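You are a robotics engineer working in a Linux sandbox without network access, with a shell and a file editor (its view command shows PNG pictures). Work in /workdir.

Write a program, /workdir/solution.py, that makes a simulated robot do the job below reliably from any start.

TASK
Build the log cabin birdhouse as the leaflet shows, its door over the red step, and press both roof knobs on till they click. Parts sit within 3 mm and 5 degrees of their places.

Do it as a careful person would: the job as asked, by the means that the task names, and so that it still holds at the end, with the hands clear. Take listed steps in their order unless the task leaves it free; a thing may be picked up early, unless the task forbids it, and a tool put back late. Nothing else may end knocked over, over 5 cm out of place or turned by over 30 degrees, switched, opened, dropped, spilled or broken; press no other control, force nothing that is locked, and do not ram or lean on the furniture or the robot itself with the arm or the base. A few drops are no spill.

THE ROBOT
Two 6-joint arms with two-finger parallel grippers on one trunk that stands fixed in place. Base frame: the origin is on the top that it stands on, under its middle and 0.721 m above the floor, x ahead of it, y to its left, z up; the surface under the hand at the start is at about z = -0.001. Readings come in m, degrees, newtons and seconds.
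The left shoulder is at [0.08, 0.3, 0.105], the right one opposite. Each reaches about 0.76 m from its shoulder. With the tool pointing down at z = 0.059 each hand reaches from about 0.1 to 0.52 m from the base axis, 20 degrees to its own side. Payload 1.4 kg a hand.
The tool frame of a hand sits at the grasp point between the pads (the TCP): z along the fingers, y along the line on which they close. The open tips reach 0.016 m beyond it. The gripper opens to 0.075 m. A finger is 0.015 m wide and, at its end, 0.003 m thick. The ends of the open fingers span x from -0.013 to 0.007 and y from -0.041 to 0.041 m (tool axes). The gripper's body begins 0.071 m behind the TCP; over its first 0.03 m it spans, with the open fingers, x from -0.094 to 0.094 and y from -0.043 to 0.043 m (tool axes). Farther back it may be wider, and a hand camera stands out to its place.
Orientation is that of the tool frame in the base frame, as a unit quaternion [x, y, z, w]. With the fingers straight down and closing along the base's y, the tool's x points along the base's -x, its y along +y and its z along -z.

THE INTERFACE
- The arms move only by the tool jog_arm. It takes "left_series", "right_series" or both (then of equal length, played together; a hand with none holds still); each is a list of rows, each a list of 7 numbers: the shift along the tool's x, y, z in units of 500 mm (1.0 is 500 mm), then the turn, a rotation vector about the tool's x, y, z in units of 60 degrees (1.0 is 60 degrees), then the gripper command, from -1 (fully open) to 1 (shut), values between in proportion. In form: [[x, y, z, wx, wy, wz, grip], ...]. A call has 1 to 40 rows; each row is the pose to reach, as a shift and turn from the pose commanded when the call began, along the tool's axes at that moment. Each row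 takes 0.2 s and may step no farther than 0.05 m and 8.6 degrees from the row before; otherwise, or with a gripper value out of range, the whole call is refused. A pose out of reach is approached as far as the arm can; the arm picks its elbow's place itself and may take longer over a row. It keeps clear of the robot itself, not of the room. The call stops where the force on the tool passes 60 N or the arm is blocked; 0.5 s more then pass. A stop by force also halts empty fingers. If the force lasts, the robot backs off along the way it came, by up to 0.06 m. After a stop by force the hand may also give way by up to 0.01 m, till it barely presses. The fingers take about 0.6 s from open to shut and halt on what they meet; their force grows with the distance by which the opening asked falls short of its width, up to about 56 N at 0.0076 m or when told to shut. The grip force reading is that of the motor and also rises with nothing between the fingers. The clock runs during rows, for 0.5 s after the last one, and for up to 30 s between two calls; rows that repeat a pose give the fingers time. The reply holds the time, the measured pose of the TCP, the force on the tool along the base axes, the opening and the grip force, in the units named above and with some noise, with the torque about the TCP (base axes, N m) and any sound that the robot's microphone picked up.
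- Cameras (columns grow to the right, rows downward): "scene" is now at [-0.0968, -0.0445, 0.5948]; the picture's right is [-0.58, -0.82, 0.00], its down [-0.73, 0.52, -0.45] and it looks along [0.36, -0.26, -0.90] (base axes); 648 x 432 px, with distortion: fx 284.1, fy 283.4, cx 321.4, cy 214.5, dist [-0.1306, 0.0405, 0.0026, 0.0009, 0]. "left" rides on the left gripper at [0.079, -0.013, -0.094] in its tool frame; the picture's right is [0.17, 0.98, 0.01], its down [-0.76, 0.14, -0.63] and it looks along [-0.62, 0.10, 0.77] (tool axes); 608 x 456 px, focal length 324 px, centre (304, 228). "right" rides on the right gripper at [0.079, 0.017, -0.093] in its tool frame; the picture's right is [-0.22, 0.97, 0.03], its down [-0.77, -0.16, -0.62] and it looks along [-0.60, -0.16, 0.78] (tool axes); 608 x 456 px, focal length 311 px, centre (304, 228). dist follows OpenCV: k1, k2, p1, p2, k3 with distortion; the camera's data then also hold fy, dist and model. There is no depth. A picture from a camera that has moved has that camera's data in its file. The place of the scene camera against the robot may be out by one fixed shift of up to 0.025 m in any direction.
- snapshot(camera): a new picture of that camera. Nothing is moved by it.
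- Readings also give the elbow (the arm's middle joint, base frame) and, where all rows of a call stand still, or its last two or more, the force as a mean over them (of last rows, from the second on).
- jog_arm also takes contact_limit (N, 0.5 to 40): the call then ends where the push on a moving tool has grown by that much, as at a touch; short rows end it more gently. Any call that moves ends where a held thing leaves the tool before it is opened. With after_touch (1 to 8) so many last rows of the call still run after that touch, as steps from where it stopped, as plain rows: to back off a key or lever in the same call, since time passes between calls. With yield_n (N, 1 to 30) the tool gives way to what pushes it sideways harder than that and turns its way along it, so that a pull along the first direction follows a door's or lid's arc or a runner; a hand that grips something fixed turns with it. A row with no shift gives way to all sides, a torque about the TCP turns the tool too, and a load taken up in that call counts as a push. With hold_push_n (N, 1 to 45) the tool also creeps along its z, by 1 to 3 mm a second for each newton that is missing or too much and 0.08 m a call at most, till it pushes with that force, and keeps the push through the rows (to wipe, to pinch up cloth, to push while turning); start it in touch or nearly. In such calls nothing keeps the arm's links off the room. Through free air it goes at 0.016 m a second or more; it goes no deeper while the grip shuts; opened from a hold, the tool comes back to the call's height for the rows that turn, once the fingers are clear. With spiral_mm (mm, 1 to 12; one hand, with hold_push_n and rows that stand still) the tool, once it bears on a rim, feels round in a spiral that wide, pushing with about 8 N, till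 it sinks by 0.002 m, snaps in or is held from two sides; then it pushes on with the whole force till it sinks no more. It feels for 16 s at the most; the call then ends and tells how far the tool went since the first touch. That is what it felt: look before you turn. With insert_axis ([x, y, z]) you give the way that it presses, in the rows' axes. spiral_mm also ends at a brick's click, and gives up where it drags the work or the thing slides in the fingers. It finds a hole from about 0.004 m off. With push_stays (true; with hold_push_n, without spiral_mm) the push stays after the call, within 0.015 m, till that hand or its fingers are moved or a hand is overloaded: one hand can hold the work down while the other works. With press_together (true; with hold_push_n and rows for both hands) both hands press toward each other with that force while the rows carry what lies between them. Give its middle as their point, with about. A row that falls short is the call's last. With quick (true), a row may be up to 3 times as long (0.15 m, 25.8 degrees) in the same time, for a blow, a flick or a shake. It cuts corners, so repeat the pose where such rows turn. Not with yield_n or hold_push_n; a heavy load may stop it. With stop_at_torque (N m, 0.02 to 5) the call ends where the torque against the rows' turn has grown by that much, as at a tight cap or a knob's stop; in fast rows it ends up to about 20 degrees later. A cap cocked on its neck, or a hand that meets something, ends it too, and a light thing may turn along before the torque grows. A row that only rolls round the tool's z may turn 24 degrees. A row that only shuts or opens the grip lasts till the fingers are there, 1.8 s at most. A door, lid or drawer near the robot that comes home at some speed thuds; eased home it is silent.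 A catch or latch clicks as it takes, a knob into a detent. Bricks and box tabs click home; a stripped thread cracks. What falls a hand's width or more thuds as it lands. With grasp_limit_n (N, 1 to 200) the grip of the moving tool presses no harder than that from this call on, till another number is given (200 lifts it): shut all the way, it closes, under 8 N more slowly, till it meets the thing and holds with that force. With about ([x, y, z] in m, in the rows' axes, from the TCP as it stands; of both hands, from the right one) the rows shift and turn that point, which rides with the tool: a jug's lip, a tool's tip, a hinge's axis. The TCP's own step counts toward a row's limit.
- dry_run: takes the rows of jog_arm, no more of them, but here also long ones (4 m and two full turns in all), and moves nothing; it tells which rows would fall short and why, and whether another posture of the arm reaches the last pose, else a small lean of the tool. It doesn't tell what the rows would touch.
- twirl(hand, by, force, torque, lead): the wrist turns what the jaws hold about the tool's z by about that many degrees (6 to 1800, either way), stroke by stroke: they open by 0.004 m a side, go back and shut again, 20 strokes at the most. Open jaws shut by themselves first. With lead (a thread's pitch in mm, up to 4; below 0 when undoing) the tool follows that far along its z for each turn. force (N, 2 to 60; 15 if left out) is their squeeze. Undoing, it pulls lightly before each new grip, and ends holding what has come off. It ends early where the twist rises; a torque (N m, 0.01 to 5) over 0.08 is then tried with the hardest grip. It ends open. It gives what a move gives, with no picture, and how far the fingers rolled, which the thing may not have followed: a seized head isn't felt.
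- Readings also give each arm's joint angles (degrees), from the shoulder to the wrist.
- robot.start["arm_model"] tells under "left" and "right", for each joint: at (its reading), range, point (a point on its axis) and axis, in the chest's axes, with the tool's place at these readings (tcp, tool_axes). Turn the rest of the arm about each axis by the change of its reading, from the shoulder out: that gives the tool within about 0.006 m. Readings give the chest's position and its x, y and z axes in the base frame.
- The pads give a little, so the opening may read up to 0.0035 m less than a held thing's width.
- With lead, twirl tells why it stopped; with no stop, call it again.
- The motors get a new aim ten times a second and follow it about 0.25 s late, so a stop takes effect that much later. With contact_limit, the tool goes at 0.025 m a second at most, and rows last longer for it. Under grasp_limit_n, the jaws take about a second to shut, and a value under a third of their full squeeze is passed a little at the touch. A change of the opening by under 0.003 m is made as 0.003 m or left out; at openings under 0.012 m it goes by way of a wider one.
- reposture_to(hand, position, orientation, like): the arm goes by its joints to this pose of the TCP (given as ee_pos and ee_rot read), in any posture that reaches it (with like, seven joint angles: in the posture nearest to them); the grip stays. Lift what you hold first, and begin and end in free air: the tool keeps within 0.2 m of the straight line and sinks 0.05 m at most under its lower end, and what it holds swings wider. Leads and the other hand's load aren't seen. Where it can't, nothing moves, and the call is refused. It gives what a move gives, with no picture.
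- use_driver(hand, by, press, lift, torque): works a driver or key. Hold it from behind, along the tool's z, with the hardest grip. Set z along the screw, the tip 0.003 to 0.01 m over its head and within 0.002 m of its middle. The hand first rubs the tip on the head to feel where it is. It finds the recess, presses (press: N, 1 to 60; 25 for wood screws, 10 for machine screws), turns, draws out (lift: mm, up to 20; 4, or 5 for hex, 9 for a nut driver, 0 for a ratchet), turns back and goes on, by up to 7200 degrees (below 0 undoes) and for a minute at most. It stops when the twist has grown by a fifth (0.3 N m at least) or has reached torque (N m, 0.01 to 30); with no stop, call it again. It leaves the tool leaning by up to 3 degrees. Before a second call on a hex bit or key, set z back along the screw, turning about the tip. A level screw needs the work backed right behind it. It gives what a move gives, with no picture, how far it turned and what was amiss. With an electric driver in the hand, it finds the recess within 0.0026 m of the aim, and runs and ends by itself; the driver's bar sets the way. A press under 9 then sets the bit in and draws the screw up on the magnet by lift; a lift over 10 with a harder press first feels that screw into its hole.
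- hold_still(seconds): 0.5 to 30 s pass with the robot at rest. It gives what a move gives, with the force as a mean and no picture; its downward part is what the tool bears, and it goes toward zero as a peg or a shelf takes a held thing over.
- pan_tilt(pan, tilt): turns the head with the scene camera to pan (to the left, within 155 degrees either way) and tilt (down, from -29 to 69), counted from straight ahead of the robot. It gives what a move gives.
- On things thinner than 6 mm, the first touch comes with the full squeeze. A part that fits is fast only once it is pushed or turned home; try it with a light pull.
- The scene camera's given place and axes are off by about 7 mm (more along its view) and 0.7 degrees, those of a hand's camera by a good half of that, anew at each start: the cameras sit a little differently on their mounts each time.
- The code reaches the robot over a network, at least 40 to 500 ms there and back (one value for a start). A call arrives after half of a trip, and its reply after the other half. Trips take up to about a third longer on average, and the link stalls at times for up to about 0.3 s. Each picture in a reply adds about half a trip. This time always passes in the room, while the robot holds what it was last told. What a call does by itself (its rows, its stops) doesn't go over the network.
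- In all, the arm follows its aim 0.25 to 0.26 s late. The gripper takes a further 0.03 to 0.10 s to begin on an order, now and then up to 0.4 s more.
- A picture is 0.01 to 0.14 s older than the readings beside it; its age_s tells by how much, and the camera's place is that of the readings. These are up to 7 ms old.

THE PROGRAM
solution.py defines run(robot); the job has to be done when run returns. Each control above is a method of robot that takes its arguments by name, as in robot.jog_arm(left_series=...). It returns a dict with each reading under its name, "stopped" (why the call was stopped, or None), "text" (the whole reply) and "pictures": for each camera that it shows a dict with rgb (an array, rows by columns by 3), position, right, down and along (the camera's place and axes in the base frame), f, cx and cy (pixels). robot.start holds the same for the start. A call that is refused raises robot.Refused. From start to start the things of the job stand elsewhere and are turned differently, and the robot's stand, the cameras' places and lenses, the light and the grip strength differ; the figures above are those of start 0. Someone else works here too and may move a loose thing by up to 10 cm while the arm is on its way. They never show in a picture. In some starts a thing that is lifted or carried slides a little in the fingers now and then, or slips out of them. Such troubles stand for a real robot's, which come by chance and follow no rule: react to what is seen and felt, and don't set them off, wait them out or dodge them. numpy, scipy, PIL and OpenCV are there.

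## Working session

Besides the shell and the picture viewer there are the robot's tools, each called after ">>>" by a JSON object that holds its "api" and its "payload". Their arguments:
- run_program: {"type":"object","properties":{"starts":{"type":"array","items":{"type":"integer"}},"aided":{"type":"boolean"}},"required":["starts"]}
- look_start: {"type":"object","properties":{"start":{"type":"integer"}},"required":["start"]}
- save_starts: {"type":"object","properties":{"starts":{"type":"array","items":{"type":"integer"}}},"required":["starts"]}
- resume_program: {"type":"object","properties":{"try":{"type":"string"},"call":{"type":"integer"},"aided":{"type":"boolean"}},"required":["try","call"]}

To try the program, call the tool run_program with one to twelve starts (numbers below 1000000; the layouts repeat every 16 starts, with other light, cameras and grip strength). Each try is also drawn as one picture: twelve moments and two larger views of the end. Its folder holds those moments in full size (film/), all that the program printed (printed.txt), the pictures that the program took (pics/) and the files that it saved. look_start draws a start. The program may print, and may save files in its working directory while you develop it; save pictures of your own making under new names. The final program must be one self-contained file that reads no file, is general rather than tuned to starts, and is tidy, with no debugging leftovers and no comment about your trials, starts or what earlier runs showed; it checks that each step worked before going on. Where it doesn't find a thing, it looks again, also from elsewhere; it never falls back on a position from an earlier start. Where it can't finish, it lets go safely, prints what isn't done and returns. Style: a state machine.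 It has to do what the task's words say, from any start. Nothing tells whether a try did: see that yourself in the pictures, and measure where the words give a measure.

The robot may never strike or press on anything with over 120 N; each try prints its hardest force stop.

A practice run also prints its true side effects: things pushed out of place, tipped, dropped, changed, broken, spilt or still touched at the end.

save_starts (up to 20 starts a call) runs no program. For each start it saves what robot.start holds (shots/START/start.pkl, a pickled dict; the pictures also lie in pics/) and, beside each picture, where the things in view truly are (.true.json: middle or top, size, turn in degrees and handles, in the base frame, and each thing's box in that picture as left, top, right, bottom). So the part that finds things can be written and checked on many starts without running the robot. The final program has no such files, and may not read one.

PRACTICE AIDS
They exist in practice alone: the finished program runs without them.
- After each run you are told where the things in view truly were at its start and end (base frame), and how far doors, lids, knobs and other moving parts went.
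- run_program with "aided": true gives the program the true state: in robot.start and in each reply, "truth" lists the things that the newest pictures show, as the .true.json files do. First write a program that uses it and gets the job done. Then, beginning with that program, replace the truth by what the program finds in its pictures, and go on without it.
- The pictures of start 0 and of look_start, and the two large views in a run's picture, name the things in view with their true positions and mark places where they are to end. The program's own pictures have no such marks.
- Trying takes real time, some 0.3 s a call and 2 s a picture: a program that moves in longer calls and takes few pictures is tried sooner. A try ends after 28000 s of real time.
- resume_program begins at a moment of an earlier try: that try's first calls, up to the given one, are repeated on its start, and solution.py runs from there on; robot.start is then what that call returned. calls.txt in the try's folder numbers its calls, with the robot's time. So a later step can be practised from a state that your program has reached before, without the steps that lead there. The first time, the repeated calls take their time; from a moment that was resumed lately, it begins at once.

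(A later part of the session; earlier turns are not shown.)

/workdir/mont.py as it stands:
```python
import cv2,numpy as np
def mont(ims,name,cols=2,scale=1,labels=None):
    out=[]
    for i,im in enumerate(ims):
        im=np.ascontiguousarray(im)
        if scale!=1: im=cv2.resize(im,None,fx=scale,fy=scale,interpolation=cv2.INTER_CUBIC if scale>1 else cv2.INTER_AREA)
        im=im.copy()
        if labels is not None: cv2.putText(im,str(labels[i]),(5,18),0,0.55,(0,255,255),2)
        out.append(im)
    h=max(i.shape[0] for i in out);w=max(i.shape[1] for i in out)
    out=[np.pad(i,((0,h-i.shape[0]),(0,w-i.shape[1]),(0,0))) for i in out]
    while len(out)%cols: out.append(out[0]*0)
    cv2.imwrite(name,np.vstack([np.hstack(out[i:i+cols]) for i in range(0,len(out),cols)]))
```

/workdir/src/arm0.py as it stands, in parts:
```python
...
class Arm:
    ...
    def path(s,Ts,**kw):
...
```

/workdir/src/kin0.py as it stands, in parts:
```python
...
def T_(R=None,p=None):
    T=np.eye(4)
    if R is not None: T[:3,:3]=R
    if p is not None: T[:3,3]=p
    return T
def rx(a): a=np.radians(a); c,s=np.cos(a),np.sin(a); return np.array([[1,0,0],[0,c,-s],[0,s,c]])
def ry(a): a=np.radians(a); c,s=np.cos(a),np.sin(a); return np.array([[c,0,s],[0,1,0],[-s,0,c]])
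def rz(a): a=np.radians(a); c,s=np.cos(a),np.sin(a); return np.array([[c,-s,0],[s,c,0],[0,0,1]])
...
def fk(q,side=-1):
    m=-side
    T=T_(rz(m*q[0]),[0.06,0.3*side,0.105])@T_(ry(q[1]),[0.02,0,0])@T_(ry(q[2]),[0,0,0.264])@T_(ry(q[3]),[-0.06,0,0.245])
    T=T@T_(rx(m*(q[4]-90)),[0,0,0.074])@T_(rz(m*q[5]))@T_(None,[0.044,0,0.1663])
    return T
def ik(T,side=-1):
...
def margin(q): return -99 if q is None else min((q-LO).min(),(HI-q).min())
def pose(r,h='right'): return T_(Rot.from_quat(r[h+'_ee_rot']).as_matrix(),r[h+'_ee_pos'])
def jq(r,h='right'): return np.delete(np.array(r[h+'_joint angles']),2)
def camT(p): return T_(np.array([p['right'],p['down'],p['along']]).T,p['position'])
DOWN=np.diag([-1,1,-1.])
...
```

>>> {"api": "run_program", "payload": {"starts": [0,2], "aided": true}}

```text
start 0: the program ran to its end; ended at 242 s after 183 calls; force stops 0; side effects: none; picture: runs/006_start0/film.png
truly, at the start (base frame, m): birdhouse floor middle [0.267, -0.264, 0.012], turned 87.0 degrees; long log middle [0.204, -0.695, 0.014], turned 171.0 degrees; long log middle [0.213, -0.651, 0.014], turned -2.0 degrees; short log middle [0.364, -0.127, 0.014], turned -9.0 degrees; short log middle [0.377, -0.072, 0.014], turned -2.0 degrees; long log middle [0.222, -0.61, 0.014], turned -6.0 degrees; long log middle [0.216, -0.547, 0.014], turned -9.0 degrees; short log middle [0.377, -0.031, 0.014], turned -7.0 degrees; short log middle [0.381, 0.031, 0.014], turned -9.0 degrees; long log middle [0.235, -0.505, 0.014], turned 176.0 degrees; long log middle [0.217, -0.459, 0.014], turned -11.0 degrees; short log middle [0.399, 0.067, 0.014], turned 167.0 degrees; short log middle [0.396, 0.114, 0.014], turned -7.0 degrees; door gable middle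 [0.261, -0.028, 0.053], turned -98.0 degrees; plain gable middle [0.185, -0.024, 0.053], turned -102.0 degrees; birdhouse roof middle [0.036, -0.574, 0.044], turned -99.0 degrees
truly, at the end (base frame, m): birdhouse floor middle [0.337, -0.288, 0.012], turned 95.0 degrees; short log middle [0.364, -0.127, 0.014], turned -9.0 degrees; short log middle [0.377, -0.072, 0.014], turned -2.0 degrees; long log middle [0.216, -0.547, 0.014], turned -9.0 degrees; short log middle [0.377, -0.031, 0.014], turned -7.0 degrees; short log middle [0.381, 0.031, 0.014], turned -9.0 degrees; long log middle [0.235, -0.505, 0.014], turned 176.0 degrees; long log middle [0.217, -0.459, 0.014], turned -11.0 degrees; short log middle [0.399, 0.067, 0.014], turned 167.0 degrees; short log middle [0.396, 0.114, 0.014], turned -7.0 degrees; door gable middle [0.261, -0.028, 0.053], turned -98.0 degrees; plain gable middle [0.185, -0.024, 0.053], turned -102.0 degrees; birdhouse roof middle [0.036, -0.574, 0.044], turned -99.0 degrees; roof knob middle [0.265, 0.091, 0.014], turned -86.0 degrees; roof knob middle [0.022, 0.083, 0.008], turned 111.0 degrees; gable tray middle [0.299, 0.004, 0.005], turned 82.0 degrees

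start 2: the program ran to its end; ended at 217 s after 179 calls; force stops 0; side effects: none; picture: runs/006_start2/film.png
truly, at the start (base frame, m): birdhouse floor middle [0.359, -0.253, 0.01], turned 97.0 degrees; long log middle [0.328, -0.7, 0.013], turned -173.0 degrees; long log middle [0.312, -0.652, 0.013], turned -2.0 degrees; short log middle [0.396, -0.081, 0.013], turned -14.0 degrees; short log middle [0.397, -0.04, 0.013], turned -9.0 degrees; long log middle [0.315, -0.605, 0.013], turned 5.0 degrees; long log middle [0.33, -0.554, 0.013], turned -1.0 degrees; short log middle [0.41, 0.005, 0.013], turned -14.0 degrees; short log middle [0.393, 0.054, 0.013], turned -8.0 degrees; long log middle [0.312, -0.508, 0.013], turned 176.0 degrees; long log middle [0.323, -0.452, 0.013], turned -10.0 degrees; short log middle [0.414, 0.105, 0.013], turned 5.0 degrees; short log middle [0.425, 0.143, 0.013], turned 1.0 degrees; door gable middle [0.267, -0.013, 0.051], turned -93.0 degrees; plain gable middle [0.204, -0.003, 0.051], turned -86.0 degrees; birdhouse roof middle [0.058, -0.623, 0.039], turned 172.0 degrees
truly, at the end (base frame, m): birdhouse floor middle [0.359, -0.253, 0.01], turned 97.0 degrees; long log middle [0.328, -0.7, 0.013], turned -173.0 degrees; long log middle [0.312, -0.652, 0.013], turned -2.0 degrees; short log middle [0.396, -0.081, 0.013], turned -14.0 degrees; short log middle [0.397, -0.04, 0.013], turned -9.0 degrees; long log middle [0.315, -0.605, 0.013], turned 5.0 degrees; short log middle [0.41, 0.005, 0.013], turned -14.0 degrees; short log middle [0.393, 0.054, 0.013], turned -8.0 degrees; long log middle [0.323, -0.452, 0.013], turned -10.0 degrees; short log middle [0.414, 0.105, 0.013],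 turned 5.0 degrees; short log middle [0.425, 0.143, 0.013], turned 1.0 degrees; door gable middle [0.267, -0.013, 0.051], turned -93.0 degrees; plain gable middle [0.204, -0.003, 0.051], turned -86.0 degrees; birdhouse roof middle [0.058, -0.623, 0.039], turned 172.0 degrees; roof knob middle [0.297, 0.157, 0.013], turned -62.0 degrees; roof knob middle [0.25, 0.118, 0.013], turned -152.0 degrees
```

```bash
cd /workdir; python3 - <<'EOF'
import sys;sys.path.insert(0,'src')
from kin0 import *
np.set_printoptions(precision=2,suppress=True,linewidth=150)
L=pickle.load(open('runs/006_start0/log.pkl','rb'))
last=None
for i,(tag,r,s,T) in enumerate(L):
    f=[t for t in r['truth'] if 'floor' in t['name']]
    if f and (f[0]['centre'],f[0]['yaw'])!=last: last=(f[0]['centre'],f[0]['yaw']);print(i,tag,r['t'],last,r['right_ee_pos'])
print(np.array([jq(r)-ik(T) for tag,r,s,T in L[1:31]]).T)
for j in range(6):
    S=[(ik(T)[j],jq(r)[j]) for tag,r,s,T in L if tag=='step%d'%j]
    S=np.array(S);print(j,S[:,0]-S[-1,0],S[:,1]-S[-1,0])
print([(tag,r['right_grip_width'],r['right_gripper_force']) for tag,r,s,T in L if 'grip' in tag])
EOF
```

```text
0 start 0.0 ([0.267, -0.264, 0.012], 87.0) [0.3965, -0.2954, 0.1209]
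26 view 103.4 ([0.337, -0.288, 0.012], 95.0) [0.2483, -0.2654, 0.0898]
[[ 0.3  -0.06 -0.58 -0.17  0.28  0.23 -0.4   0.12  0.09 -0.34  0.08 -0.38  0.39  0.93  0.04 -0.04  0.26 -0.36  0.39 -0.05 -0.09  0.34  0.28 -0.42
  -0.14 -0.46 -0.09  0.37  0.29  0.12]
 [ 0.71  0.27 -0.26 -0.53  0.26 -0.4   0.45 -0.31  0.07 -0.29  0.65  0.17 -0.28  0.32 -0.61  0.47 -0.24 -0.02  0.4  -0.24 -0.21  0.16 -0.55  0.48
  -0.26  0.56 -0.17  0.26  0.23 -0.02]
 [-0.65 -0.58 -0.17  0.51 -0.28  0.55 -0.45  0.31 -0.16  0.16 -0.72  0.37  0.41 -0.37 -0.32 -0.42  0.46 -0.39 -0.62 -0.26  0.33 -0.53  0.27 -0.45
  -0.49 -0.47  0.39  0.33 -0.22 -0.09]
 [ 0.23  0.07 -0.05 -0.2   0.1  -0.28  0.22 -0.1   0.1   0.09  0.39 -0.28  0.01 -0.44  0.01 -0.09 -0.02  0.04 -0.15  0.24 -0.21  0.18  0.22 -0.06
   0.13  0.2  -0.08 -0.21  0.25 -0.2 ]
 [ 0.35 -0.24 -0.57 -0.28  0.32  0.44 -0.25  0.43  0.46 -0.3   0.27 -0.37 -0.36  0.58 -0.21 -0.28  0.4  -0.42  0.47 -0.24  0.09  0.29  0.36 -0.36
   0.39 -0.44 -0.5   0.37  0.31 -0.24]
 [-0.27  0.21 -0.71 -0.29  0.32 -0.23  0.   -0.77  0.17  0.1  -0.32 -0.38 -0.04  0.35 -0.12  0.32  0.27 -0.58  0.55  0.04  0.04 -0.46  0.49 -0.63
   0.52 -0.56 -0.58  0.51 -0.46  0.59]]
0 [ 0.3  0.6  1.   1.5  2.5  2.   1.5  1.   0.5  0.  -1.   0. ] [ 0.17  0.27  0.57  1.37  2.37  2.07  1.57  1.17  0.57  0.07 -0.83 -0.23]
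1 [ 0.3  0.6  1.   1.5  2.5  2.   1.5  1.   0.5  0.  -1.   0. ] [ 0.16  0.16  0.66  1.06  1.96  1.96  1.66  1.36  0.86  0.46 -0.54 -0.54]
2 [ 0.3  0.6  1.   1.5  2.5  2.   1.5  1.   0.5  0.  -1.   0. ] [ 0.09  0.29  0.59  1.29  2.19  2.19  1.99  1.49  0.99  0.29 -0.31  0.09]
3 [ 0.3  0.6  1.   1.5  2.5  2.   1.5  1.   0.5  0.  -1.   0. ] [ 0.14  0.14  0.74  1.24  2.14  2.14  1.64  1.14  0.64  0.24 -0.76 -0.16]
4 [ 0.3  0.6  1.   1.5  2.5  2.   1.5  1.   0.5  0.  -1.   0. ] [-0.05  0.35  0.35  1.15  1.95  1.85  1.45  0.95  0.45  0.05 -0.75 -0.25]
5 [ 0.3  0.6  1.   1.5  2.5  2.   1.5  1.   0.5  0.  -1.   0. ] [ 0.12  0.12  0.62  0.82  2.02  1.92  1.52  1.22  0.62  0.12 -0.88 -0.28]
[('grip-0.5', 0.0561, 0.1), ('grip0', 0.038, 0.0), ('grip0.3', 0.026, 0.1), ('grip0.5', 0.0189, 0.1), ('grip1', 0.0, 43.5), ('grip-1', 0.075, 0.1)]
```

```bash
cd /workdir; cat > src/vis0.py <<'EOF'
import cv2
from scipy.spatial import ConvexHull
MM=1e-3
def inv(T):
    R=T[:3,:3].T; return T_(R,-R@T[:3,3])
def ap(T,P): return P@T[:3,:3].T+T[:3,3]
def exp6(v): return T_(Rot.from_rotvec(v[3:]).as_matrix(),v[:3])
def log6(T): return np.r_[T[:3,3],Rot.from_matrix(T[:3,:3]).as_rotvec()]
class Shape:
    def __init__(s): s.P=[];s.D=[];s.tag=[];s.rods=[];s.solids=[]
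    def line(s,pts,tag,step=3.0,n=None):
        pts=np.array(pts,float)*MM
        for a,b in zip(pts,pts[1:]):
            L=np.linalg.norm(b-a);k=n or max(1,round(L/(step*MM)))
            for t in (np.arange(k)+.5)/k: s.P.append(a+t*(b-a));s.D.append((b-a)/L);s.tag.append(tag)
    def rod(s,a,b,r,tag,n,cut=(-99,99)):
        a,b=np.array(a,float)*MM,np.array(b,float)*MM
        for t in (np.arange(n)+.5)/n: s.rods.append(np.r_[a+t*(b-a),(b-a)/np.linalg.norm(b-a),r*MM,cut[0]*MM,cut[1]*MM]);s.rtag=getattr(s,'rtag',[])+[tag]
    def solid(s,V):
        eq=ConvexHull(np.array(V,float)*MM).equations
        eq=eq[np.unique(eq.round(5),axis=0,return_index=True)[1]]; eq[:,3]+=0.25*MM
        s.solids.append(eq)
    def box(s,lo,hi,tag,n=(None,)*3):
        V=np.array([[x,y,z] for x in(lo[0],hi[0]) for y in(lo[1],hi[1]) for z in(lo[2],hi[2])],float);s.solid(V)
        for i in range(8):
            for k,b in enumerate((4,2,1)):
                if not i&b: s.line([V[i],V[i|b]],tag+('b' if not(i|b)&1 else ''),n=n[k])
    def prism(s,poly,axis,lo,hi,tag,ns,nl):
        f=lambda p,h:np.insert(np.array(p,float),axis,h)
        s.solid([f(p,h) for p in poly for h in(lo,hi)])
        for i,p in enumerate(poly):
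            if nl[i]: s.line([f(p,lo),f(p,hi)],tag,n=nl[i])
            if ns[i]:
                for h in(lo,hi): s.line([f(p,h),f(poly[(i+1)%len(poly)],h)],tag,n=ns[i])
    def done(s):
        s.P=np.array(s.P).reshape(-1,3);s.D=np.array(s.D).reshape(-1,3);s.rods=np.array(s.rods).reshape(-1,9)
        s.tags=np.array(s.tag+2*getattr(s,'rtag',[]))
        return s
    def edges(s,eye):
        c,a,r=s.rods[:,:3],s.rods[:,3:6],s.rods[:,6:7]
        d=eye-c;d-=a*(d*a).sum(1,keepdims=True);D=np.linalg.norm(d,axis=1,keepdims=True);u=d/D;v=np.cross(a,u);k=np.minimum(r/D,1)
        S=[c+r*(k*u+g*np.sqrt(1-k*k)*v) for g in(1,-1)]
        ok=[(p[:,2]>s.rods[:,7])&(p[:,2]<s.rods[:,8]) for p in S]
        return np.vstack([s.P]+S),np.vstack([s.D,a,a]),np.concatenate([np.ones(len(s.P),bool)]+ok)
    def hides(s,P,eye):
        h=np.zeros(len(P),bool)
        for eq in s.solids:
            dp=P@eq[:,:3].T+eq[:,3];de=eq[:,:3]@eye+eq[:,3]
            i=np.flatnonzero(~((dp>0)&(de>0)).any(1)&~h);dp=dp[i]
            t=dp/(dp-de+1e-12)
            h[i]=np.where(dp>0,t,0).max(1)<np.where(de>0,t,1).min(1)
        return h
def add_log(s,F,half,nc,nw,r,nz,fl,zlo=-99,tag=''):
    """log along x of frame F (mm)"""
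    W=lambda x,y,z:F[:3,:3]@np.array([x,y,z],float)+F[:3,3]
    z0=F[2,3]
    xs=[-half,-nc-nw,-nc+nw,nc-nw,nc+nw,half]
    an=np.radians(np.arange(0,361,18));sec=lambda lim:[(r*np.cos(a),max(np.clip(r*np.sin(a),-lim,lim),zlo)) for a in an]
    for i in range(5):
        lim=nz if i%2 else fl
        s.solid([W(x,y,z) for x in xs[i:i+2] for y,z in sec(lim)])
        s.rod(W(xs[i],0,0),W(xs[i+1],0,0),r,tag+'sil',[5,7,22,7,5][i],(z0+max(-lim,zlo),z0+lim))
    w=np.sqrt(r*r-nz*nz);a0=np.arcsin(nz/r)
    for x in(-half,half):
        s.line([W(x,r*np.cos(a),np.clip(r*np.sin(a),-fl,fl)) for a in np.linspace(0,2*np.pi,25)],tag+'end',n=1)
    for g in(1,-1):
        for x in xs[1:5]:
            s.line([W(x,r*np.cos(a),g*min(r*np.sin(a),fl)) for a in np.linspace(a0,np.pi-a0,9)],tag+'arc',n=1)
            s.line([W(x,-w,g*nz),W(x,w,g*nz)],tag+'base',n=6)
        for i in(1,3):
            for y in(-w,w): s.line([W(xs[i],y,g*nz),W(xs[i+1],y,g*nz)],tag+'flat',n=6)
def log_shape(half,nc,nw,r,nz,fl):
    s=Shape();add_log(s,np.eye(4),half,nc,nw,r,nz,fl);return s.done()
def floor_shape(px,py,pz,sx,sy,sz,lx,lz,half,nc,nw,r,nz,fl):
    s=Shape();s.box((-px,-py,0),(px,py,pz),'plate',(50,45,3));s.box((-sx,-py-sy,0),(sx,-py,sz),'step',(20,8,2))
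    for g in(1,-1): add_log(s,T_(rz(90),[g*lx,0,lz]),half,nc,nw,r,nz,fl,pz-lz-1,'s')
    return s.done()
class Pic:
    def __init__(s,p):
        s.rgb=p['rgb'];s.f=p['f'];s.c=np.array([p['cx'],p['cy']])-0.5;s.T=camT(p)
        U,_,Vt=np.linalg.svd(s.T[:3,:3]);s.T[:3,:3]=U@Vt
        im=cv2.GaussianBlur(s.rgb.astype(np.float32),(0,0),0.7)
        L=np.log(im+25);y=L.mean(2)
        ch=cv2.GaussianBlur(np.dstack([L[...,0]-L[...,1],L[...,1]-L[...,2]]),(0,0),0.7)
        s.F=np.dstack([y,1.5*ch[...,0],1.0*ch[...,1]])
        mx,mn=im.max(2),im.min(2)
        s.grey=(mx-mn<0.25*mx+6)
        s.mask=np.zeros(y.shape,bool)
    def proj(s,Q): return Q[...,:2]/Q[...,2:]*s.f+s.c
    def candidates(s,uv,t,R):
        n=np.c_[-t[:,1],t[:,0]];o=np.arange(-R-2,R+2.1,0.5)
        pr=0
        for k in(-2,0,2):
            m=(uv[:,None]+k*t[:,None]+o[None,:,None]*n[:,None]).astype(np.float32)
            pr=pr+cv2.remap(s.F,m[...,0],m[...,1],cv2.INTER_LINEAR,borderMode=cv2.BORDER_REPLICATE)/3
        g=np.linalg.norm(pr[:,3:]-pr[:,:-3],axis=2)/1.5;o=(o[3:]+o[:-3])/2
        a,b,c=g[:,:-2],g[:,1:-1],g[:,2:]
        pk=(b>a)&(b>=c)
        pos=o[1:-1]+0.25*(a-c)/np.minimum(a-2*b+c,-1e-9)
        st=np.where(pk,b,0);i=np.argsort(-st,1)[:,:4]
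        return n,np.take_along_axis(pos,i,1),np.take_along_axis(st,i,1)
def visible(pic,items,k):
    sh,T=items[k];P,D,ok=sh.edges(inv(T)[:3,3]);Q=ap(T,P);ok&=Q[:,2]>0.02
    uv=pic.proj(Q);H,W=pic.mask.shape
    ok&=(uv[:,0]>3)&(uv[:,0]<W-4)&(uv[:,1]>3)&(uv[:,1]<H-4)
    i=np.flatnonzero(ok);i=i[~pic.mask[uv[i,1].astype(int),uv[i,0].astype(int)]]
    for s2,T2 in items:
        Ti=inv(T2);i=i[~s2.hides(ap(Ti,Q[i]),Ti[:3,3])]
    t=pic.proj(Q[i]+1e-4*D[i]@T[:3,:3].T)-uv[i];l=np.linalg.norm(t,axis=1)
    g=l*Q[i,2]/pic.f>0.25e-4
    return i[g],P[i][g],uv[i][g],t[g]/l[g,None]
def fit(pic,items,k,info=None,sched=((14,6),(8,3),(5,1.5),(3,0.9))):
    sh,T=items[k];T0=T.copy();items=list(items)
    info=np.diag(1/np.r_[[0.02]*3,[0.1]*3]**2) if info is None else info
    for R,sg in sched:
        items[k]=(sh,T);i,P,uv,t=visible(pic,items,k)
        if len(i)<10: return T,None
        n,pos,st=pic.candidates(uv,t,R);w0=st**2/(st**2+0.03**2)
        for it in range(5):
            Q=ap(T,P);d=((pic.proj(Q)-uv)*n).sum(1);e=pos-d[:,None]
            w=w0*np.exp(-e*e/(2*sg*sg));W=w.sum(1);r=(w*e).sum(1)/(W+1e-9);W=W/(W+0.15)
            g=np.c_[n,-(n*Q[:,:2]).sum(1)/Q[:,2]]*pic.f/Q[:,2:];g=g@T[:3,:3]
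            J=np.c_[g,np.cross(P,g)];A=(J.T*W)@J/(sg*sg*4);b=(J.T*W)@r/(sg*sg*4)
            T=T@exp6(np.linalg.solve(A+info,b-info@log6(inv(T0)@T)))
    return T,dict(i=i,uv=uv,n=n,pos=d+r,r=r,W=W,A=A,score=W.mean())
def draw(pic,items,scale=2,im=None):
    im=cv2.resize(pic.rgb[:,:,::-1],None,fx=scale,fy=scale,interpolation=cv2.INTER_CUBIC) if im is None else im
    for k in range(len(items)):
        i,P,uv,t=visible(pic,items,k)
        for p in (uv+.5)*scale-.5: cv2.circle(im,(int(p[0]*16),int(p[1]*16)),10,[(0,255,0),(255,255,0),(255,0,255)][k%3],-1,cv2.LINE_AA,4)
    return im
def finger_mask(pic):
    g=cv2.morphologyEx(pic.grey.astype(np.uint8),cv2.MORPH_OPEN,np.ones((3,3)));g[:150]=0
    n,lab=cv2.connectedComponents(g);m=np.isin(lab,[l for l in np.unique(lab[-3:]) if l])
    pic.mask=cv2.dilate(m.astype(np.uint8),np.ones((9,9)))>0
EOF
cat > g1.py <<'EOF'
exec(open('src/kin0.py').read());exec(open('src/vis0.py').read())
from mont import *
np.set_printoptions(precision=2,suppress=True,linewidth=150)
L=pickle.load(open('runs/004_start0/log.pkl','rb'))
pic=Pic(L[0][2]['pictures']['right']);finger_mask(pic)
G=dict(px=95,py=82,pz=14,sx=35,sy=28,sz=8,lx=58,lz=16,half=72,nc=45,nw=11.5,r=10,nz=5,fl=9.7)
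sh=floor_shape(**G)
H=T_(rz(87),[0.267-0.014,-0.264+0.0007,-0.001])
T0=inv(pic.T)@H
ok,rv,tv=cv2.solvePnP(np.array([[95,82,14],[95,-82,14],[-95,-82,14],[-35,-110,8],[35,-110,8]])*MM,np.array([[176,71],[390,114],[349,363],[399,296],[416,195.]]),np.array([[pic.f,0,304],[0,pic.f,228],[0,0,1]]),None,Rot.from_matrix(T0[:3,:3]).as_rotvec(),T0[:3,3].copy(),True)
T=T_(Rot.from_rotvec(rv.ravel()).as_matrix(),tv.ravel())
T,res=fit(pic,[(sh,T)],0)
print(res['score'],log6(inv(H)@pic.T@T)*np.r_[[1000]*3,[57.3]*3])
cv2.imwrite('v/a.png',draw(pic,[(sh,T)],3)[150:1150,330:1300])
EOF
python3 g1.py
```

```text
0.6838576406884654 [ 0.64 13.16 -0.81 -0.17 -1.73 -0.72]
```

View /workdir/v/a.png

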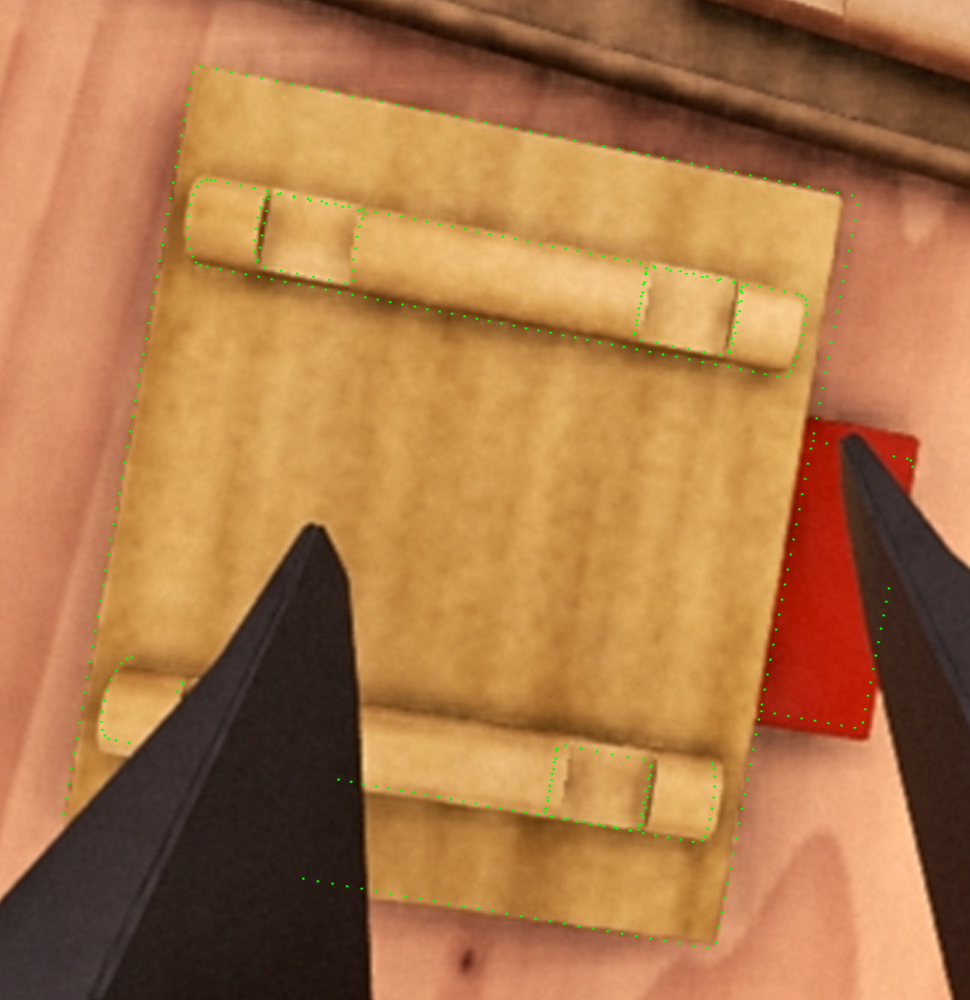

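```bash
cd /workdir; cat >> src/vis0.py <<'EOF'
def edge_maps(pic,tol):
    gx=cv2.Sobel(pic.F,cv2.CV_32F,1,0)/8;gy=cv2.Sobel(pic.F,cv2.CV_32F,0,1)/8
    a,b,c=(gx*gx).sum(2),(gx*gy).sum(2),(gy*gy).sum(2);th=0.5*np.arctan2(2*b,a-c);m=np.sqrt(np.hypot(a-c,2*b))
    s=m*m/(m*m+0.025**2+(1.2*cv2.blur(m,(9,9)))**2);out=[]
    for k in range(12):
        e=s*np.cos(th-k*np.pi/12)**8;e=cv2.dilate(e.astype(np.float32),np.ones((2*tol+1,)*2));e=cv2.blur(e,(tol+1|1,)*2);e[pic.mask]=0.2
        out.append(np.pad(e,1,constant_values=0.2))
    return np.array(out)
def search(pic,items,k,span,turn,step=0.002,top=4):
    sh,T=items[k];i,P,uv,t=visible(pic,items,k);j=slice(None,None,max(1,len(i)//250));P,t=P[j],t[j]
    E=edge_maps(pic,max(1,int(0.7*step*pic.f/np.median(ap(T,P)[:,2]))));H,W=pic.mask.shape
    g=np.arange(-span,span+1e-9,step);S=np.array([(x,y,0) for x in g for y in g]);res=[]
    da=np.degrees(step/np.abs(P[:,:2]).max());
    for a in np.arange(-int(turn/da),int(turn/da)+1)*da:
        Q=(ap(T@T_(rz(a)),P)[None]+(S@T[:3,:3].T)[:,None]).astype(np.float32);p=pic.proj(Q)
        o=np.round((np.arctan2(t[:,0],-t[:,1])-np.radians(a))/np.pi*12).astype(int)%12
        sc=E[o,np.clip(p[...,1]+1.5,0,H+1).astype(int),np.clip(p[...,0]+1.5,0,W+1).astype(int)].mean(1)
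        res+=[(sc[m],S[m],a) for m in np.argsort(-sc)[:12]]
    res.sort(key=lambda x:-x[0]);out=[]
    for sc,d,a in res:
        if all(np.linalg.norm(d-d2)>2.5*step or abs(a-a2)>2.5*da for _,d2,a2 in out):out.append((sc,d,a))
        if len(out)==top:break
    return [T@T_(rz(a),d) for _,d,a in out]
def locate(pic,items,k,span,turn,info=None):
    best=None
    for T in search(pic,items,k,span,turn):
        it=list(items);it[k]=(it[k][0],T);T,r=fit(pic,it,k,info)
        if r and(best is None or r['score']>best[1]['score']):best=(T,r)
    return best
def shape_fit(mk,G,free,views,iters=4,sched=((5,2),(3,1.0)),info=None,verbose=True):
    """views: list of [pic,T]"""
    for it in range(iters):
        sh=mk(**G);shs=[mk(**{**G,p:G[p]+0.02}) for p in free];A=np.eye(len(free))*0.3;b=np.zeros(len(free));sc=[]
        for v in views:
            pic,T=v[:2];T,r=fit(pic,[(sh,T)],0,info,sched);v[1]=T;e=inv(T)[:3,3];P=sh.edges(e)[0][r['i']];Q=ap(T,P);n=r['n']
            g=np.c_[n,-(n*Q[:,:2]).sum(1)/Q[:,2]]*pic.f/Q[:,2:];g=g@T[:3,:3];J=np.c_[g,np.cross(P,g)]
            K=np.array([((s.edges(e)[0][r['i']]-P)*g).sum(1)/0.02 for s in shs]).T;W=r['W']
            Hi=np.linalg.inv((J.T*W)@J+(0 if info is None else 4*info)+1e-3*np.eye(6));K=K-J@Hi@((J.T*W)@K)
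            A+=(K.T*W)@K;b+=(K.T*W)@r['r'];sc.append(r['score'])
        d=np.linalg.solve(A,b)*1.5
        for p,x in zip(free,d):G[p]=round(float(G[p]+x),2)
    if verbose:print(round(np.mean(sc),3),G)
    return G
EOF
cat > g1.py <<'EOF'
exec(open('src/kin0.py').read());exec(open('src/vis0.py').read())
from mont import *
import time
np.set_printoptions(precision=2,suppress=True,linewidth=150)
G=dict(px=95,py=80,pz=14,sx=35,sy=32,sz=8,lx=57,lz=16,half=72,nc=45,nw=11.5,r=10,nz=5,fl=9.7)
sh=floor_shape(**G);views=[]
for st in(0,2):
    L=pickle.load(open(f'runs/006_start{st}/log.pkl','rb'))
    for n,(tag,r,s,Tc) in enumerate(L):
        if tag not in('view','base') and not(s and 'step' in tag):continue
        f=[t for t in r['truth'] if 'floor' in t['name']][0]
        H=T_(rz(f['yaw']),f['centre'][:2]+[f['foot_top_z'][0]])@T_(None,[0,0.016,0])
        pic=Pic(s['pictures']['right']);finger_mask(pic)
        if 'step' in tag: T,res=fit(pic,[(sh,inv(pic.T)@views[-1][0].T@views[-1][1])],0)
        else: T,res=locate(pic,[(sh,inv(pic.T)@H)],0,0.03,5)
        if tag=='view':print(round(res['score'],2),end=' ')
        views.append([pic,T,st,n,H,res['score']])
good=[v for v in views if v[5]>0.55 and v[3]<31]
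for k in range(4):shape_fit(floor_shape,G,[p for p in G if p not in('px',)],good,3)
sh=floor_shape(**G)
for v in views: v[1],r=fit(v[0],[(sh,v[1])],0);v[5]=r['score']
print(np.array([v[5] for v in views if v[3]<31]))
pickle.dump([(v[0].T,*v[1:]) for v in views],open('v/floorviews.pkl','wb'))
mont([draw(v[0],[(sh,v[1])],2)[:650,250:950] for v in (good[3],good[10],good[-4],good[-9])],'v/a.png')
EOF
time python3 g1.py
```

```text
0.75 0.75 0.74 0.72 0.67 0.74 0.74 0.77 0.72 0.73 0.69 0.75 0.73 0.77 0.76 0.76 0.75 0.63 0.76 0.73 0.71 0.76 0.69 0.75 0.7 0.7 0.73 0.73 0.75 0.76 0.7 0.75 0.75 0.72 0.73 0.74 0.7 0.7 0.73 0.67 0.7 0.71 0.74 0.75 0.73 0.67 0.74 0.7 0.75 0.76 0.73 0.76 0.73 0.73 0.72 0.76 0.68 0.77 0.71 0.7 0.801 {'px': 95, 'py': 80.11, 'pz': 11.9, 'sx': 34.66, 'sy': 32.15, 'sz': 6.55, 'lx': 58.05, 'lz': 14.85, 'half': 72.13, 'nc': 45.22, 'nw': 10.56, 'r': 9.9, 'nz': 2.7, 'fl': 7.11}
0.805 {'px': 95, 'py': 80.13, 'pz': 11.81, 'sx': 34.39, 'sy': 32.06, 'sz': 6.57, 'lx': 58.06, 'lz': 15.11, 'half': 72.18, 'nc': 45.23, 'nw': 10.54, 'r': 9.8, 'nz': 2.44, 'fl': 6.62}
0.805 {'px': 95, 'py': 80.13, 'pz': 11.83, 'sx': 34.27, 'sy': 32.06, 'sz': 6.58, 'lx': 58.06, 'lz': 15.14, 'half': 72.18, 'nc': 45.23, 'nw': 10.54, 'r': 9.8, 'nz': 2.45, 'fl': 6.62}
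0.805 {'px': 95, 'py': 80.13, 'pz': 11.77, 'sx': 34.22, 'sy': 32.06, 'sz': 6.53, 'lx': 58.06, 'lz': 15.07, 'half': 72.18, 'nc': 45.22, 'nw': 10.53, 'r': 9.8, 'nz': 2.45, 'fl': 6.63}
[0.81 0.81 0.76 0.81 0.81 0.81 0.77 0.82 0.81 0.76 0.8  0.8  0.8  0.81 0.81 0.81 0.78 0.6  0.81 0.82 0.81 0.8  0.79 0.8  0.76 0.78 0.79 0.8  0.8
 0.82 0.77 0.81 0.81 0.74 0.8  0.79 0.8  0.81 0.78 0.82 0.81 0.81 0.77 0.81 0.78 0.78 0.8  0.82 0.8  0.82 0.8  0.8  0.79 0.79 0.8  0.8  0.8  0.82
 0.78 0.81]
real	0m40.749s
user	0m39.779s
sys	0m1.131s
```

View /workdir/v/a.png

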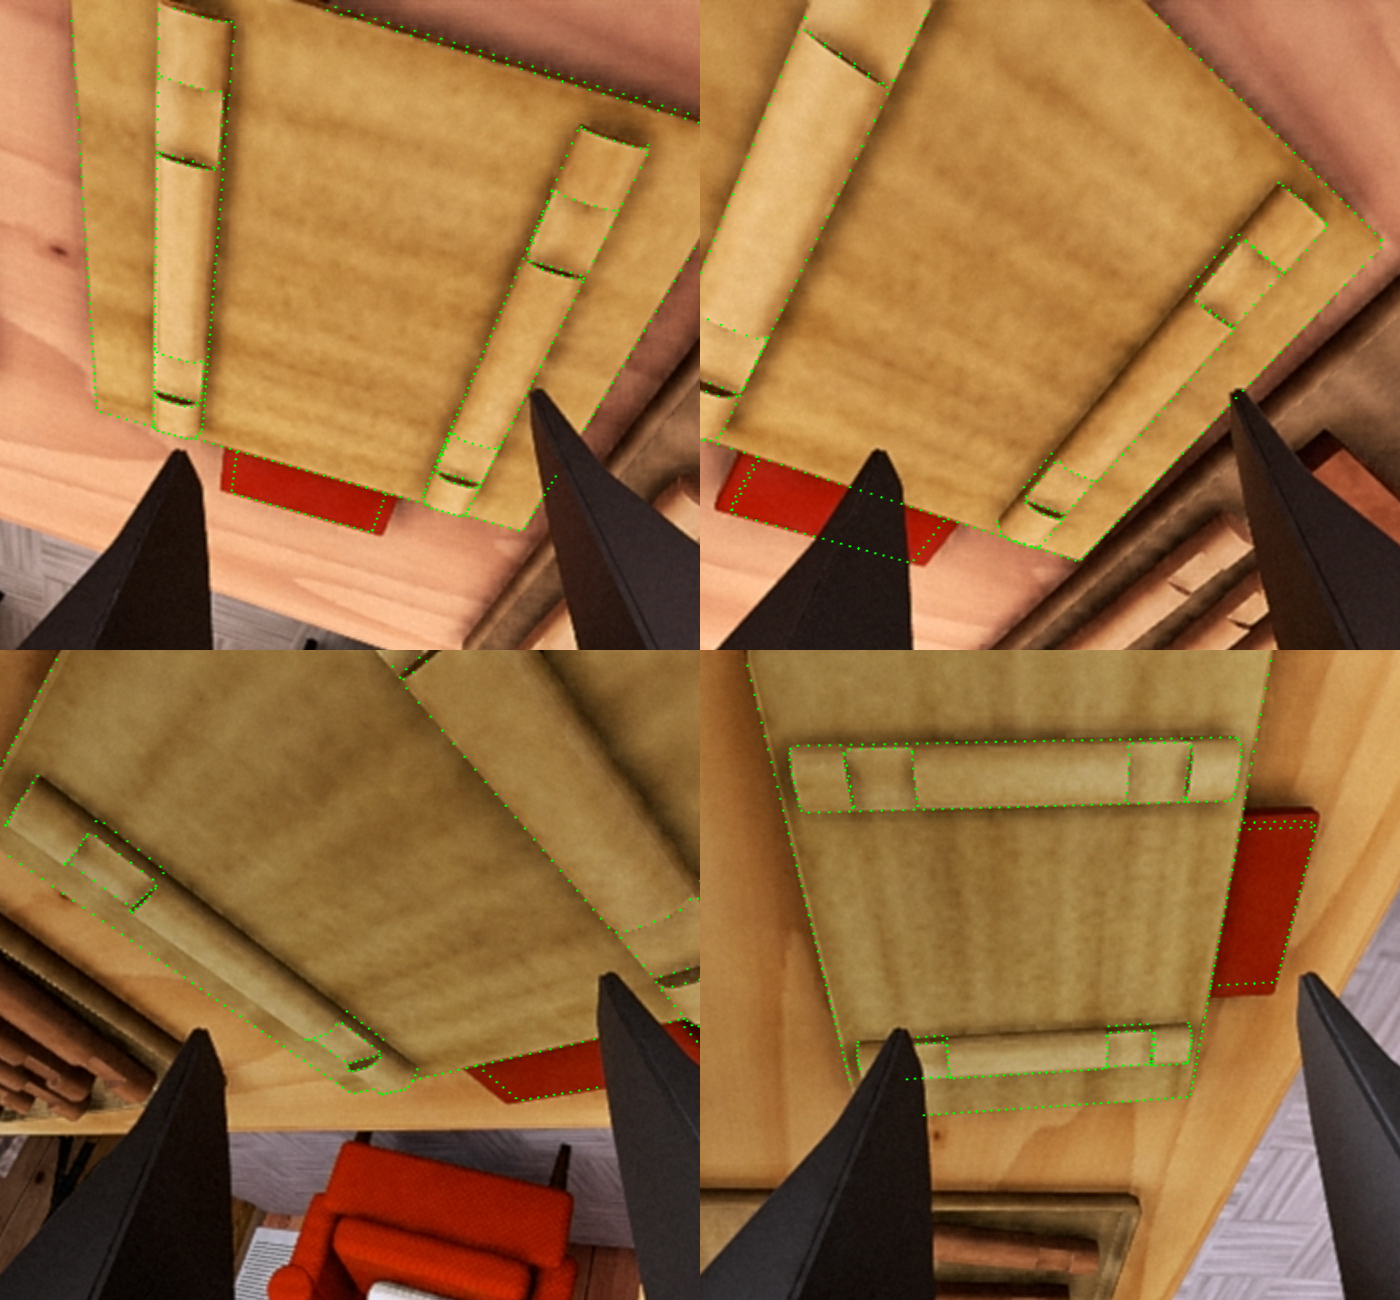

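```bash
cd /workdir; cat > g2.py <<'EOF'
exec(open('src/kin0.py').read());exec(open('src/vis0.py').read())
from mont import *
np.set_printoptions(precision=2,suppress=True,linewidth=170)
V=pickle.load(open('v/floorviews.pkl','rb'))
Ls={st:pickle.load(open(f'runs/006_start{st}/log.pkl','rb')) for st in(0,2)}
views=[]
for Tc,T,st,n,H,sc in V:
    pic=Pic(Ls[st][n][2]['pictures']['right']);finger_mask(pic);views.append([pic,T@T_(None,[0,0,-0.004]),st,n,H,sc])
G=dict(px=95,py=80,pz=16,sx=40,sy=32,sz=8,lx=58,lz=16,half=72,nc=45,nw=10.5,r=10,nz=5,fl=9.7)
good=[v for v in views if v[5]>0.7 and v[3]<31]
for k in range(3):shape_fit(floor_shape,G,[p for p in G if p not in('px',)],good,3)
G=dict(px=95,py=80,pz=16,sx=40,sy=32,sz=8,lx=58,lz=16,half=72,nc=45,nw=10.5,r=10,nz=5,fl=9.7)
sh=floor_shape(**G)
for v in views: v[1],r=fit(v[0],[(sh,v[1])],0);v[5]=r['score']
pickle.dump([(v[0].T,*v[1:]) for v in views],open('v/floorviews2.pkl','wb'))
EOF
time python3 g2.py
cat > g3.py <<'EOF'
exec(open('src/kin0.py').read());exec(open('src/vis0.py').read())
from scipy.optimize import least_squares
np.set_printoptions(precision=2,suppress=True,linewidth=170)
V=pickle.load(open('v/floorviews2.pkl','rb'))
SC=np.r_[[1000]*3,[57.3]*3]
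def chain(q):
    T=T_(rz(q[0]),[0.06,-0.3,0.105]);F=[T]
    for R,p in((ry(q[1]),[0.02,0,0]),(ry(q[2]),[0,0,0.264]),(ry(q[3]),[-0.06,0,0.245]),(rx(q[4]-90),[0,0,0.074]),(rz(q[5]),[0,0,0])):
        T=T@T_(R,p);F.append(T)
    return F
AX=[2,1,1,1,0,2]
def grav(q):
    F=chain(q);coms=[(1,[0,0,0.13],1.3),(2,[-0.05,0,0.12],0.9),(3,[0,0,0.04],0.45),(4,[0,0,0.02],0.4),(5,[0.02,0,0.09],0.7)]
    t=np.zeros(6)
    for l,c,m in coms:
        p=ap(F[l],np.array(c))
        for j in range(l+1): t[j]+=np.cross(p-F[j][:3,3],[0,0,-9.81*m])@F[j][:3,AX[j]]
    return t
for st in(0,2):
    L=pickle.load(open(f'runs/006_start{st}/log.pkl','rb'))
    C0=[inv(pose(l[1]))@camT(l[2]['pictures']['right']) for l in L if l[2]]
    C=T_(Rot.from_matrix([c[:3,:3] for c in C0]).mean().as_matrix(),np.mean([c[:3,3] for c in C0],0))
    D=[(ik(Tc@inv(C)),T,H,ik(L[n][3]),n) for Tc,T,s,n,H,sc in V if s==st and sc>0.72]
    Dv=[d for d in D if d[4]<32];G=np.array([grav(d[0]) for d in Dv]);print('grav mean/std',G.mean(0),G.std(0))
    Hs=sorted(set(d[2].tobytes() for d in Dv))
    def model(x,d,use):
        q,T,H,qc,n=d;g=grav(q)
        dq=x[:6]+use[0]*x[12:18]*g+use[1]*x[18:24]*np.sign(qc-q)+use[2]*x[24:30]*(q-[0,20,90,70,90,0])/100
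        h=x[30+3*Hs.index(H.tobytes()):][:3]
        Hw=H@T_(rz(h[2]),[h[0]/1000,h[1]/1000,0])
        return log6(inv(Hw@T_(None,[0,0,.05]))@fk(q+dq)@C@exp6(x[6:12]/SC)@T@T_(None,[0,0,.05]))*SC
    for use in[(0,0,0),(1,0,0),(0,1,0),(0,0,1),(1,1,0),(1,1,1)]:
        f=lambda x:np.r_[np.concatenate([model(x,d,use)/[.5,.5,.5,.15,.15,.15] for d in Dv]),x/np.r_[[5]*6,4,4,4,.5,.5,.5,[2]*6,[1]*6,[2]*6,[.5]*6]]
        x=least_squares(f,np.zeros(36)).x
        print(use,'rms',np.array([model(x,d,use) for d in Dv]).std(0))
        if use in[(0,0,0),(1,1,1)]:print(' off',x[:6],'cam',x[6:12],'\n grav',x[12:18],'play',x[18:24],'gain',x[24:30])
    print('raw',np.array([model(x*0,d,use) for d in Dv[:5]]))
EOF
time python3 g3.py
```

```text
0.822 {'px': 95, 'py': 80.09, 'pz': 11.66, 'sx': 39.65, 'sy': 31.55, 'sz': 7.13, 'lx': 58.06, 'lz': 14.37, 'half': 72.1, 'nc': 45.2, 'nw': 10.54, 'r': 9.93, 'nz': 2.96, 'fl': 7.38}
0.821 {'px': 95, 'py': 80.09, 'pz': 11.61, 'sx': 39.63, 'sy': 31.52, 'sz': 7.05, 'lx': 58.07, 'lz': 14.77, 'half': 72.12, 'nc': 45.2, 'nw': 10.54, 'r': 9.8, 'nz': 2.5, 'fl': 6.94}
0.821 {'px': 95, 'py': 80.09, 'pz': 11.6, 'sx': 39.63, 'sy': 31.51, 'sz': 7.04, 'lx': 58.07, 'lz': 14.75, 'half': 72.11, 'nc': 45.2, 'nw': 10.54, 'r': 9.8, 'nz': 2.5, 'fl': 6.94}
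grav mean/std [ 0.    3.13  4.88 -0.05  0.03 -0.01] [0.   1.23 0.19 0.22 0.13 0.02]
(0, 0, 0) rms [0.48 0.65 0.93 0.2  0.25 0.16]
 off [-0.04 -0.46  1.17 -1.88 -0.45 -0.2 ] cam [ 4.61  0.34 -5.6  -0.25  0.36  0.07] 
 grav [ 0. -0. -0.  0.  0.  0.] play [ 0.  0. -0. -0. -0.  0.] gain [ 0.  0.  0.  0. -0. -0.]
(1, 0, 0) rms [0.43 0.51 0.55 0.19 0.24 0.16]
(0, 1, 0) rms [0.5  0.62 0.9  0.2  0.23 0.12]
(0, 0, 1) rms [0.54 0.62 0.76 0.21 0.22 0.13]
(1, 1, 0) rms [0.43 0.51 0.55 0.18 0.23 0.13]
(1, 1, 1) rms [0.46 0.49 0.54 0.17 0.22 0.13]
 off [-0.08 -1.2   2.12 -1.08 -0.47 -0.16] cam [ 4.71 -1.19 -3.78 -0.21  0.38  0.09] 
 grav [ 0.    0.13 -0.28  0.96  0.46  0.9 ] play [-0.09  0.02 -0.03  0.02 -0.05 -0.01] gain [-0.02 -0.27  0.12 -1.71 -0.65 -0.  ]
raw [[-6.22  5.89 -2.82  1.82  0.57 -0.58]
 [ 1.84 -3.36 -0.41  0.47  1.27 -0.15]
 [-1.63 -5.55  0.02  0.31  1.24 -0.48]
 [-9.18 -2.56  1.32  0.93  1.08 -0.21]
 [-8.52 -3.72 -0.59  0.96  0.37 -0.4 ]]
grav mean/std [ 0.    5.27  5.    0.05  0.02 -0.01] [0.   1.22 0.19 0.19 0.11 0.02]
(0, 0, 0) rms [0.74 0.64 0.54 0.25 0.24 0.23]
 off [ 0.5   0.47 -0.35  0.87  1.15 -1.59] cam [-0.87  3.92 -1.22 -0.5   0.08  0.11] 
 grav [-0.  0. -0. -0. -0. -0.] play [-0. -0.  0. -0.  0.  0.] gain [ 0. -0.  0.  0.  0. -0.]
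(1, 0, 0) rms [0.69 0.51 0.49 0.22 0.24 0.21]
(0, 1, 0) rms [0.72 0.58 0.51 0.23 0.23 0.17]
(0, 0, 1) rms [0.66 0.47 0.51 0.22 0.22 0.18]
(1, 1, 0) rms [0.72 0.49 0.48 0.22 0.23 0.16]
(1, 1, 1) rms [0.62 0.44 0.49 0.22 0.23 0.15]
 off [ 0.63  1.54 -1.97  0.98  1.14 -1.56] cam [-0.96  3.59 -1.14 -0.57  0.07  0.11] 
 grav [ 0.   -0.1   0.22 -0.03 -0.26  1.38] play [-0.07 -0.01  0.02  0.01  0.    0.02] gain [-1.33  0.36 -0.16 -0.8  -0.7  -0.06]
raw [[ 6.77 -0.73 -2.42 -0.23 -1.76 -2.04]
 [-0.78  0.15 -4.05 -1.05 -0.61 -2.1 ]
 [-0.18  1.27 -4.46 -1.   -0.73 -2.49]
 [ 0.06  1.38 -4.11 -0.84 -0.82 -2.19]
 [-1.94 -1.   -2.64 -0.76 -0.84 -2.21]]
real	0m13.196s
user	0m12.744s
sys	0m0.566s

real	0m48.261s
user	0m47.931s
sys	0m0.101s
```

```bash
cd /workdir
python3 - <<'EOF'
exec(open('src/kin0.py').read());exec(open('src/vis0.py').read())
from mont import *
import json
L=pickle.load(open('runs/006_start0/log.pkl','rb'))
ims=[]
for l in L:
    if l[0] in('grip-1','grip0.5'):
        im=l[2]['pictures']['right']['rgb'][150:,:,::-1]; ims.append((255*(im/255.)**0.6).astype(np.uint8))
mont(ims,'v/a.png',cols=1,scale=2)
# reach
def feas(p,yaw,side=-1):
    best=None
    for t in sorted(range(-40,41,2),key=abs):
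        for f in(0,180):
            T=T_(rz(yaw+f)@DOWN@ry(t),p);q=ik(T,side)
            if margin(q)>3 and q[2]>22: return t
for i in range(16):
    t=json.load(open(f'shots/{i}/pics/000_scene.true.json'))['things']
    f=t[0];H=T_(rz(f['yaw']),f['centre'][:2]+[f['foot_top_z'][0]])@T_(None,[0,0.016,0])
    s=[feas(np.array(x['centre'])+[0,0,0.02],x['yaw']) for x in t if 'log' in x['name']]
    print(i,[x for x in s if x!=0],'gab',[feas(np.array(x['centre'])+[0,0,0.09],x['yaw']) for x in t if 'gable' in x['name']],
     '| top log',[feas(ap(H,np.array([g*.058,0,.11])),f['yaw']+90) for g in(1,-1)],'gable',[feas(ap(H,np.array([0,g*.045,.15])),f['yaw']) for g in(1,-1)],'roof',feas(ap(H,np.array([0,0,.205])),f['yaw']+90))
EOF
```

```text
0 [2, 12] gab [0, 0] | top log [0, 0] gable [-2, 0] roof -14
1 [4, -6] gab [0, 0] | top log [0, 0] gable [0, 0] roof None
2 [-6, -22, -36] gab [-2, 0] | top log [0, 0] gable [0, 0] roof -10
3 [-26, -10, -4, -10, -16, -34] gab [-2, 0] | top log [0, 0] gable [0, 0] roof -10
4 [20, -14, -6] gab [0, 0] | top log [0, 0] gable [0, 0] roof None
5 [-12, -2, -8, -24, -38, None] gab [-12, -6] | top log [0, 0] gable [0, 0] roof -10
6 [-4, -4, -14, -26, 22] gab [0, -4] | top log [0, 0] gable [0, 0] roof -12
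7 [-2, -6, -10, -22, -38] gab [-2, 0] | top log [0, 0] gable [0, 0] roof None
8 [-10, 6] gab [0, 0] | top log [0, 0] gable [0, 0] roof -12
9 [10] gab [0, 0] | top log [0, 0] gable [0, 0] roof -10
10 [-10, -18, 20] gab [0, -2] | top log [0, 0] gable [0, 0] roof -28
11 [-22, -8, -8, -14, -24, None] gab [0, -4] | top log [0, 0] gable [0, 0] roof -12
12 [-8, -26, -40, None] gab [-8, -6] | top log [0, 0] gable [0, 0] roof 22
13 [-16, -6, -2, -14, 16, None] gab [-4, 0] | top log [0, 0] gable [-4, -2] roof None
14 [-30, -16, -2, -2, -4, -10, -18, -22, -38] gab [0, -6] | top log [0, 0] gable [0, 0] roof -8
15 [-6, 10] gab [0, 0] | top log [0, 0] gable [0, 0] roof -10
```

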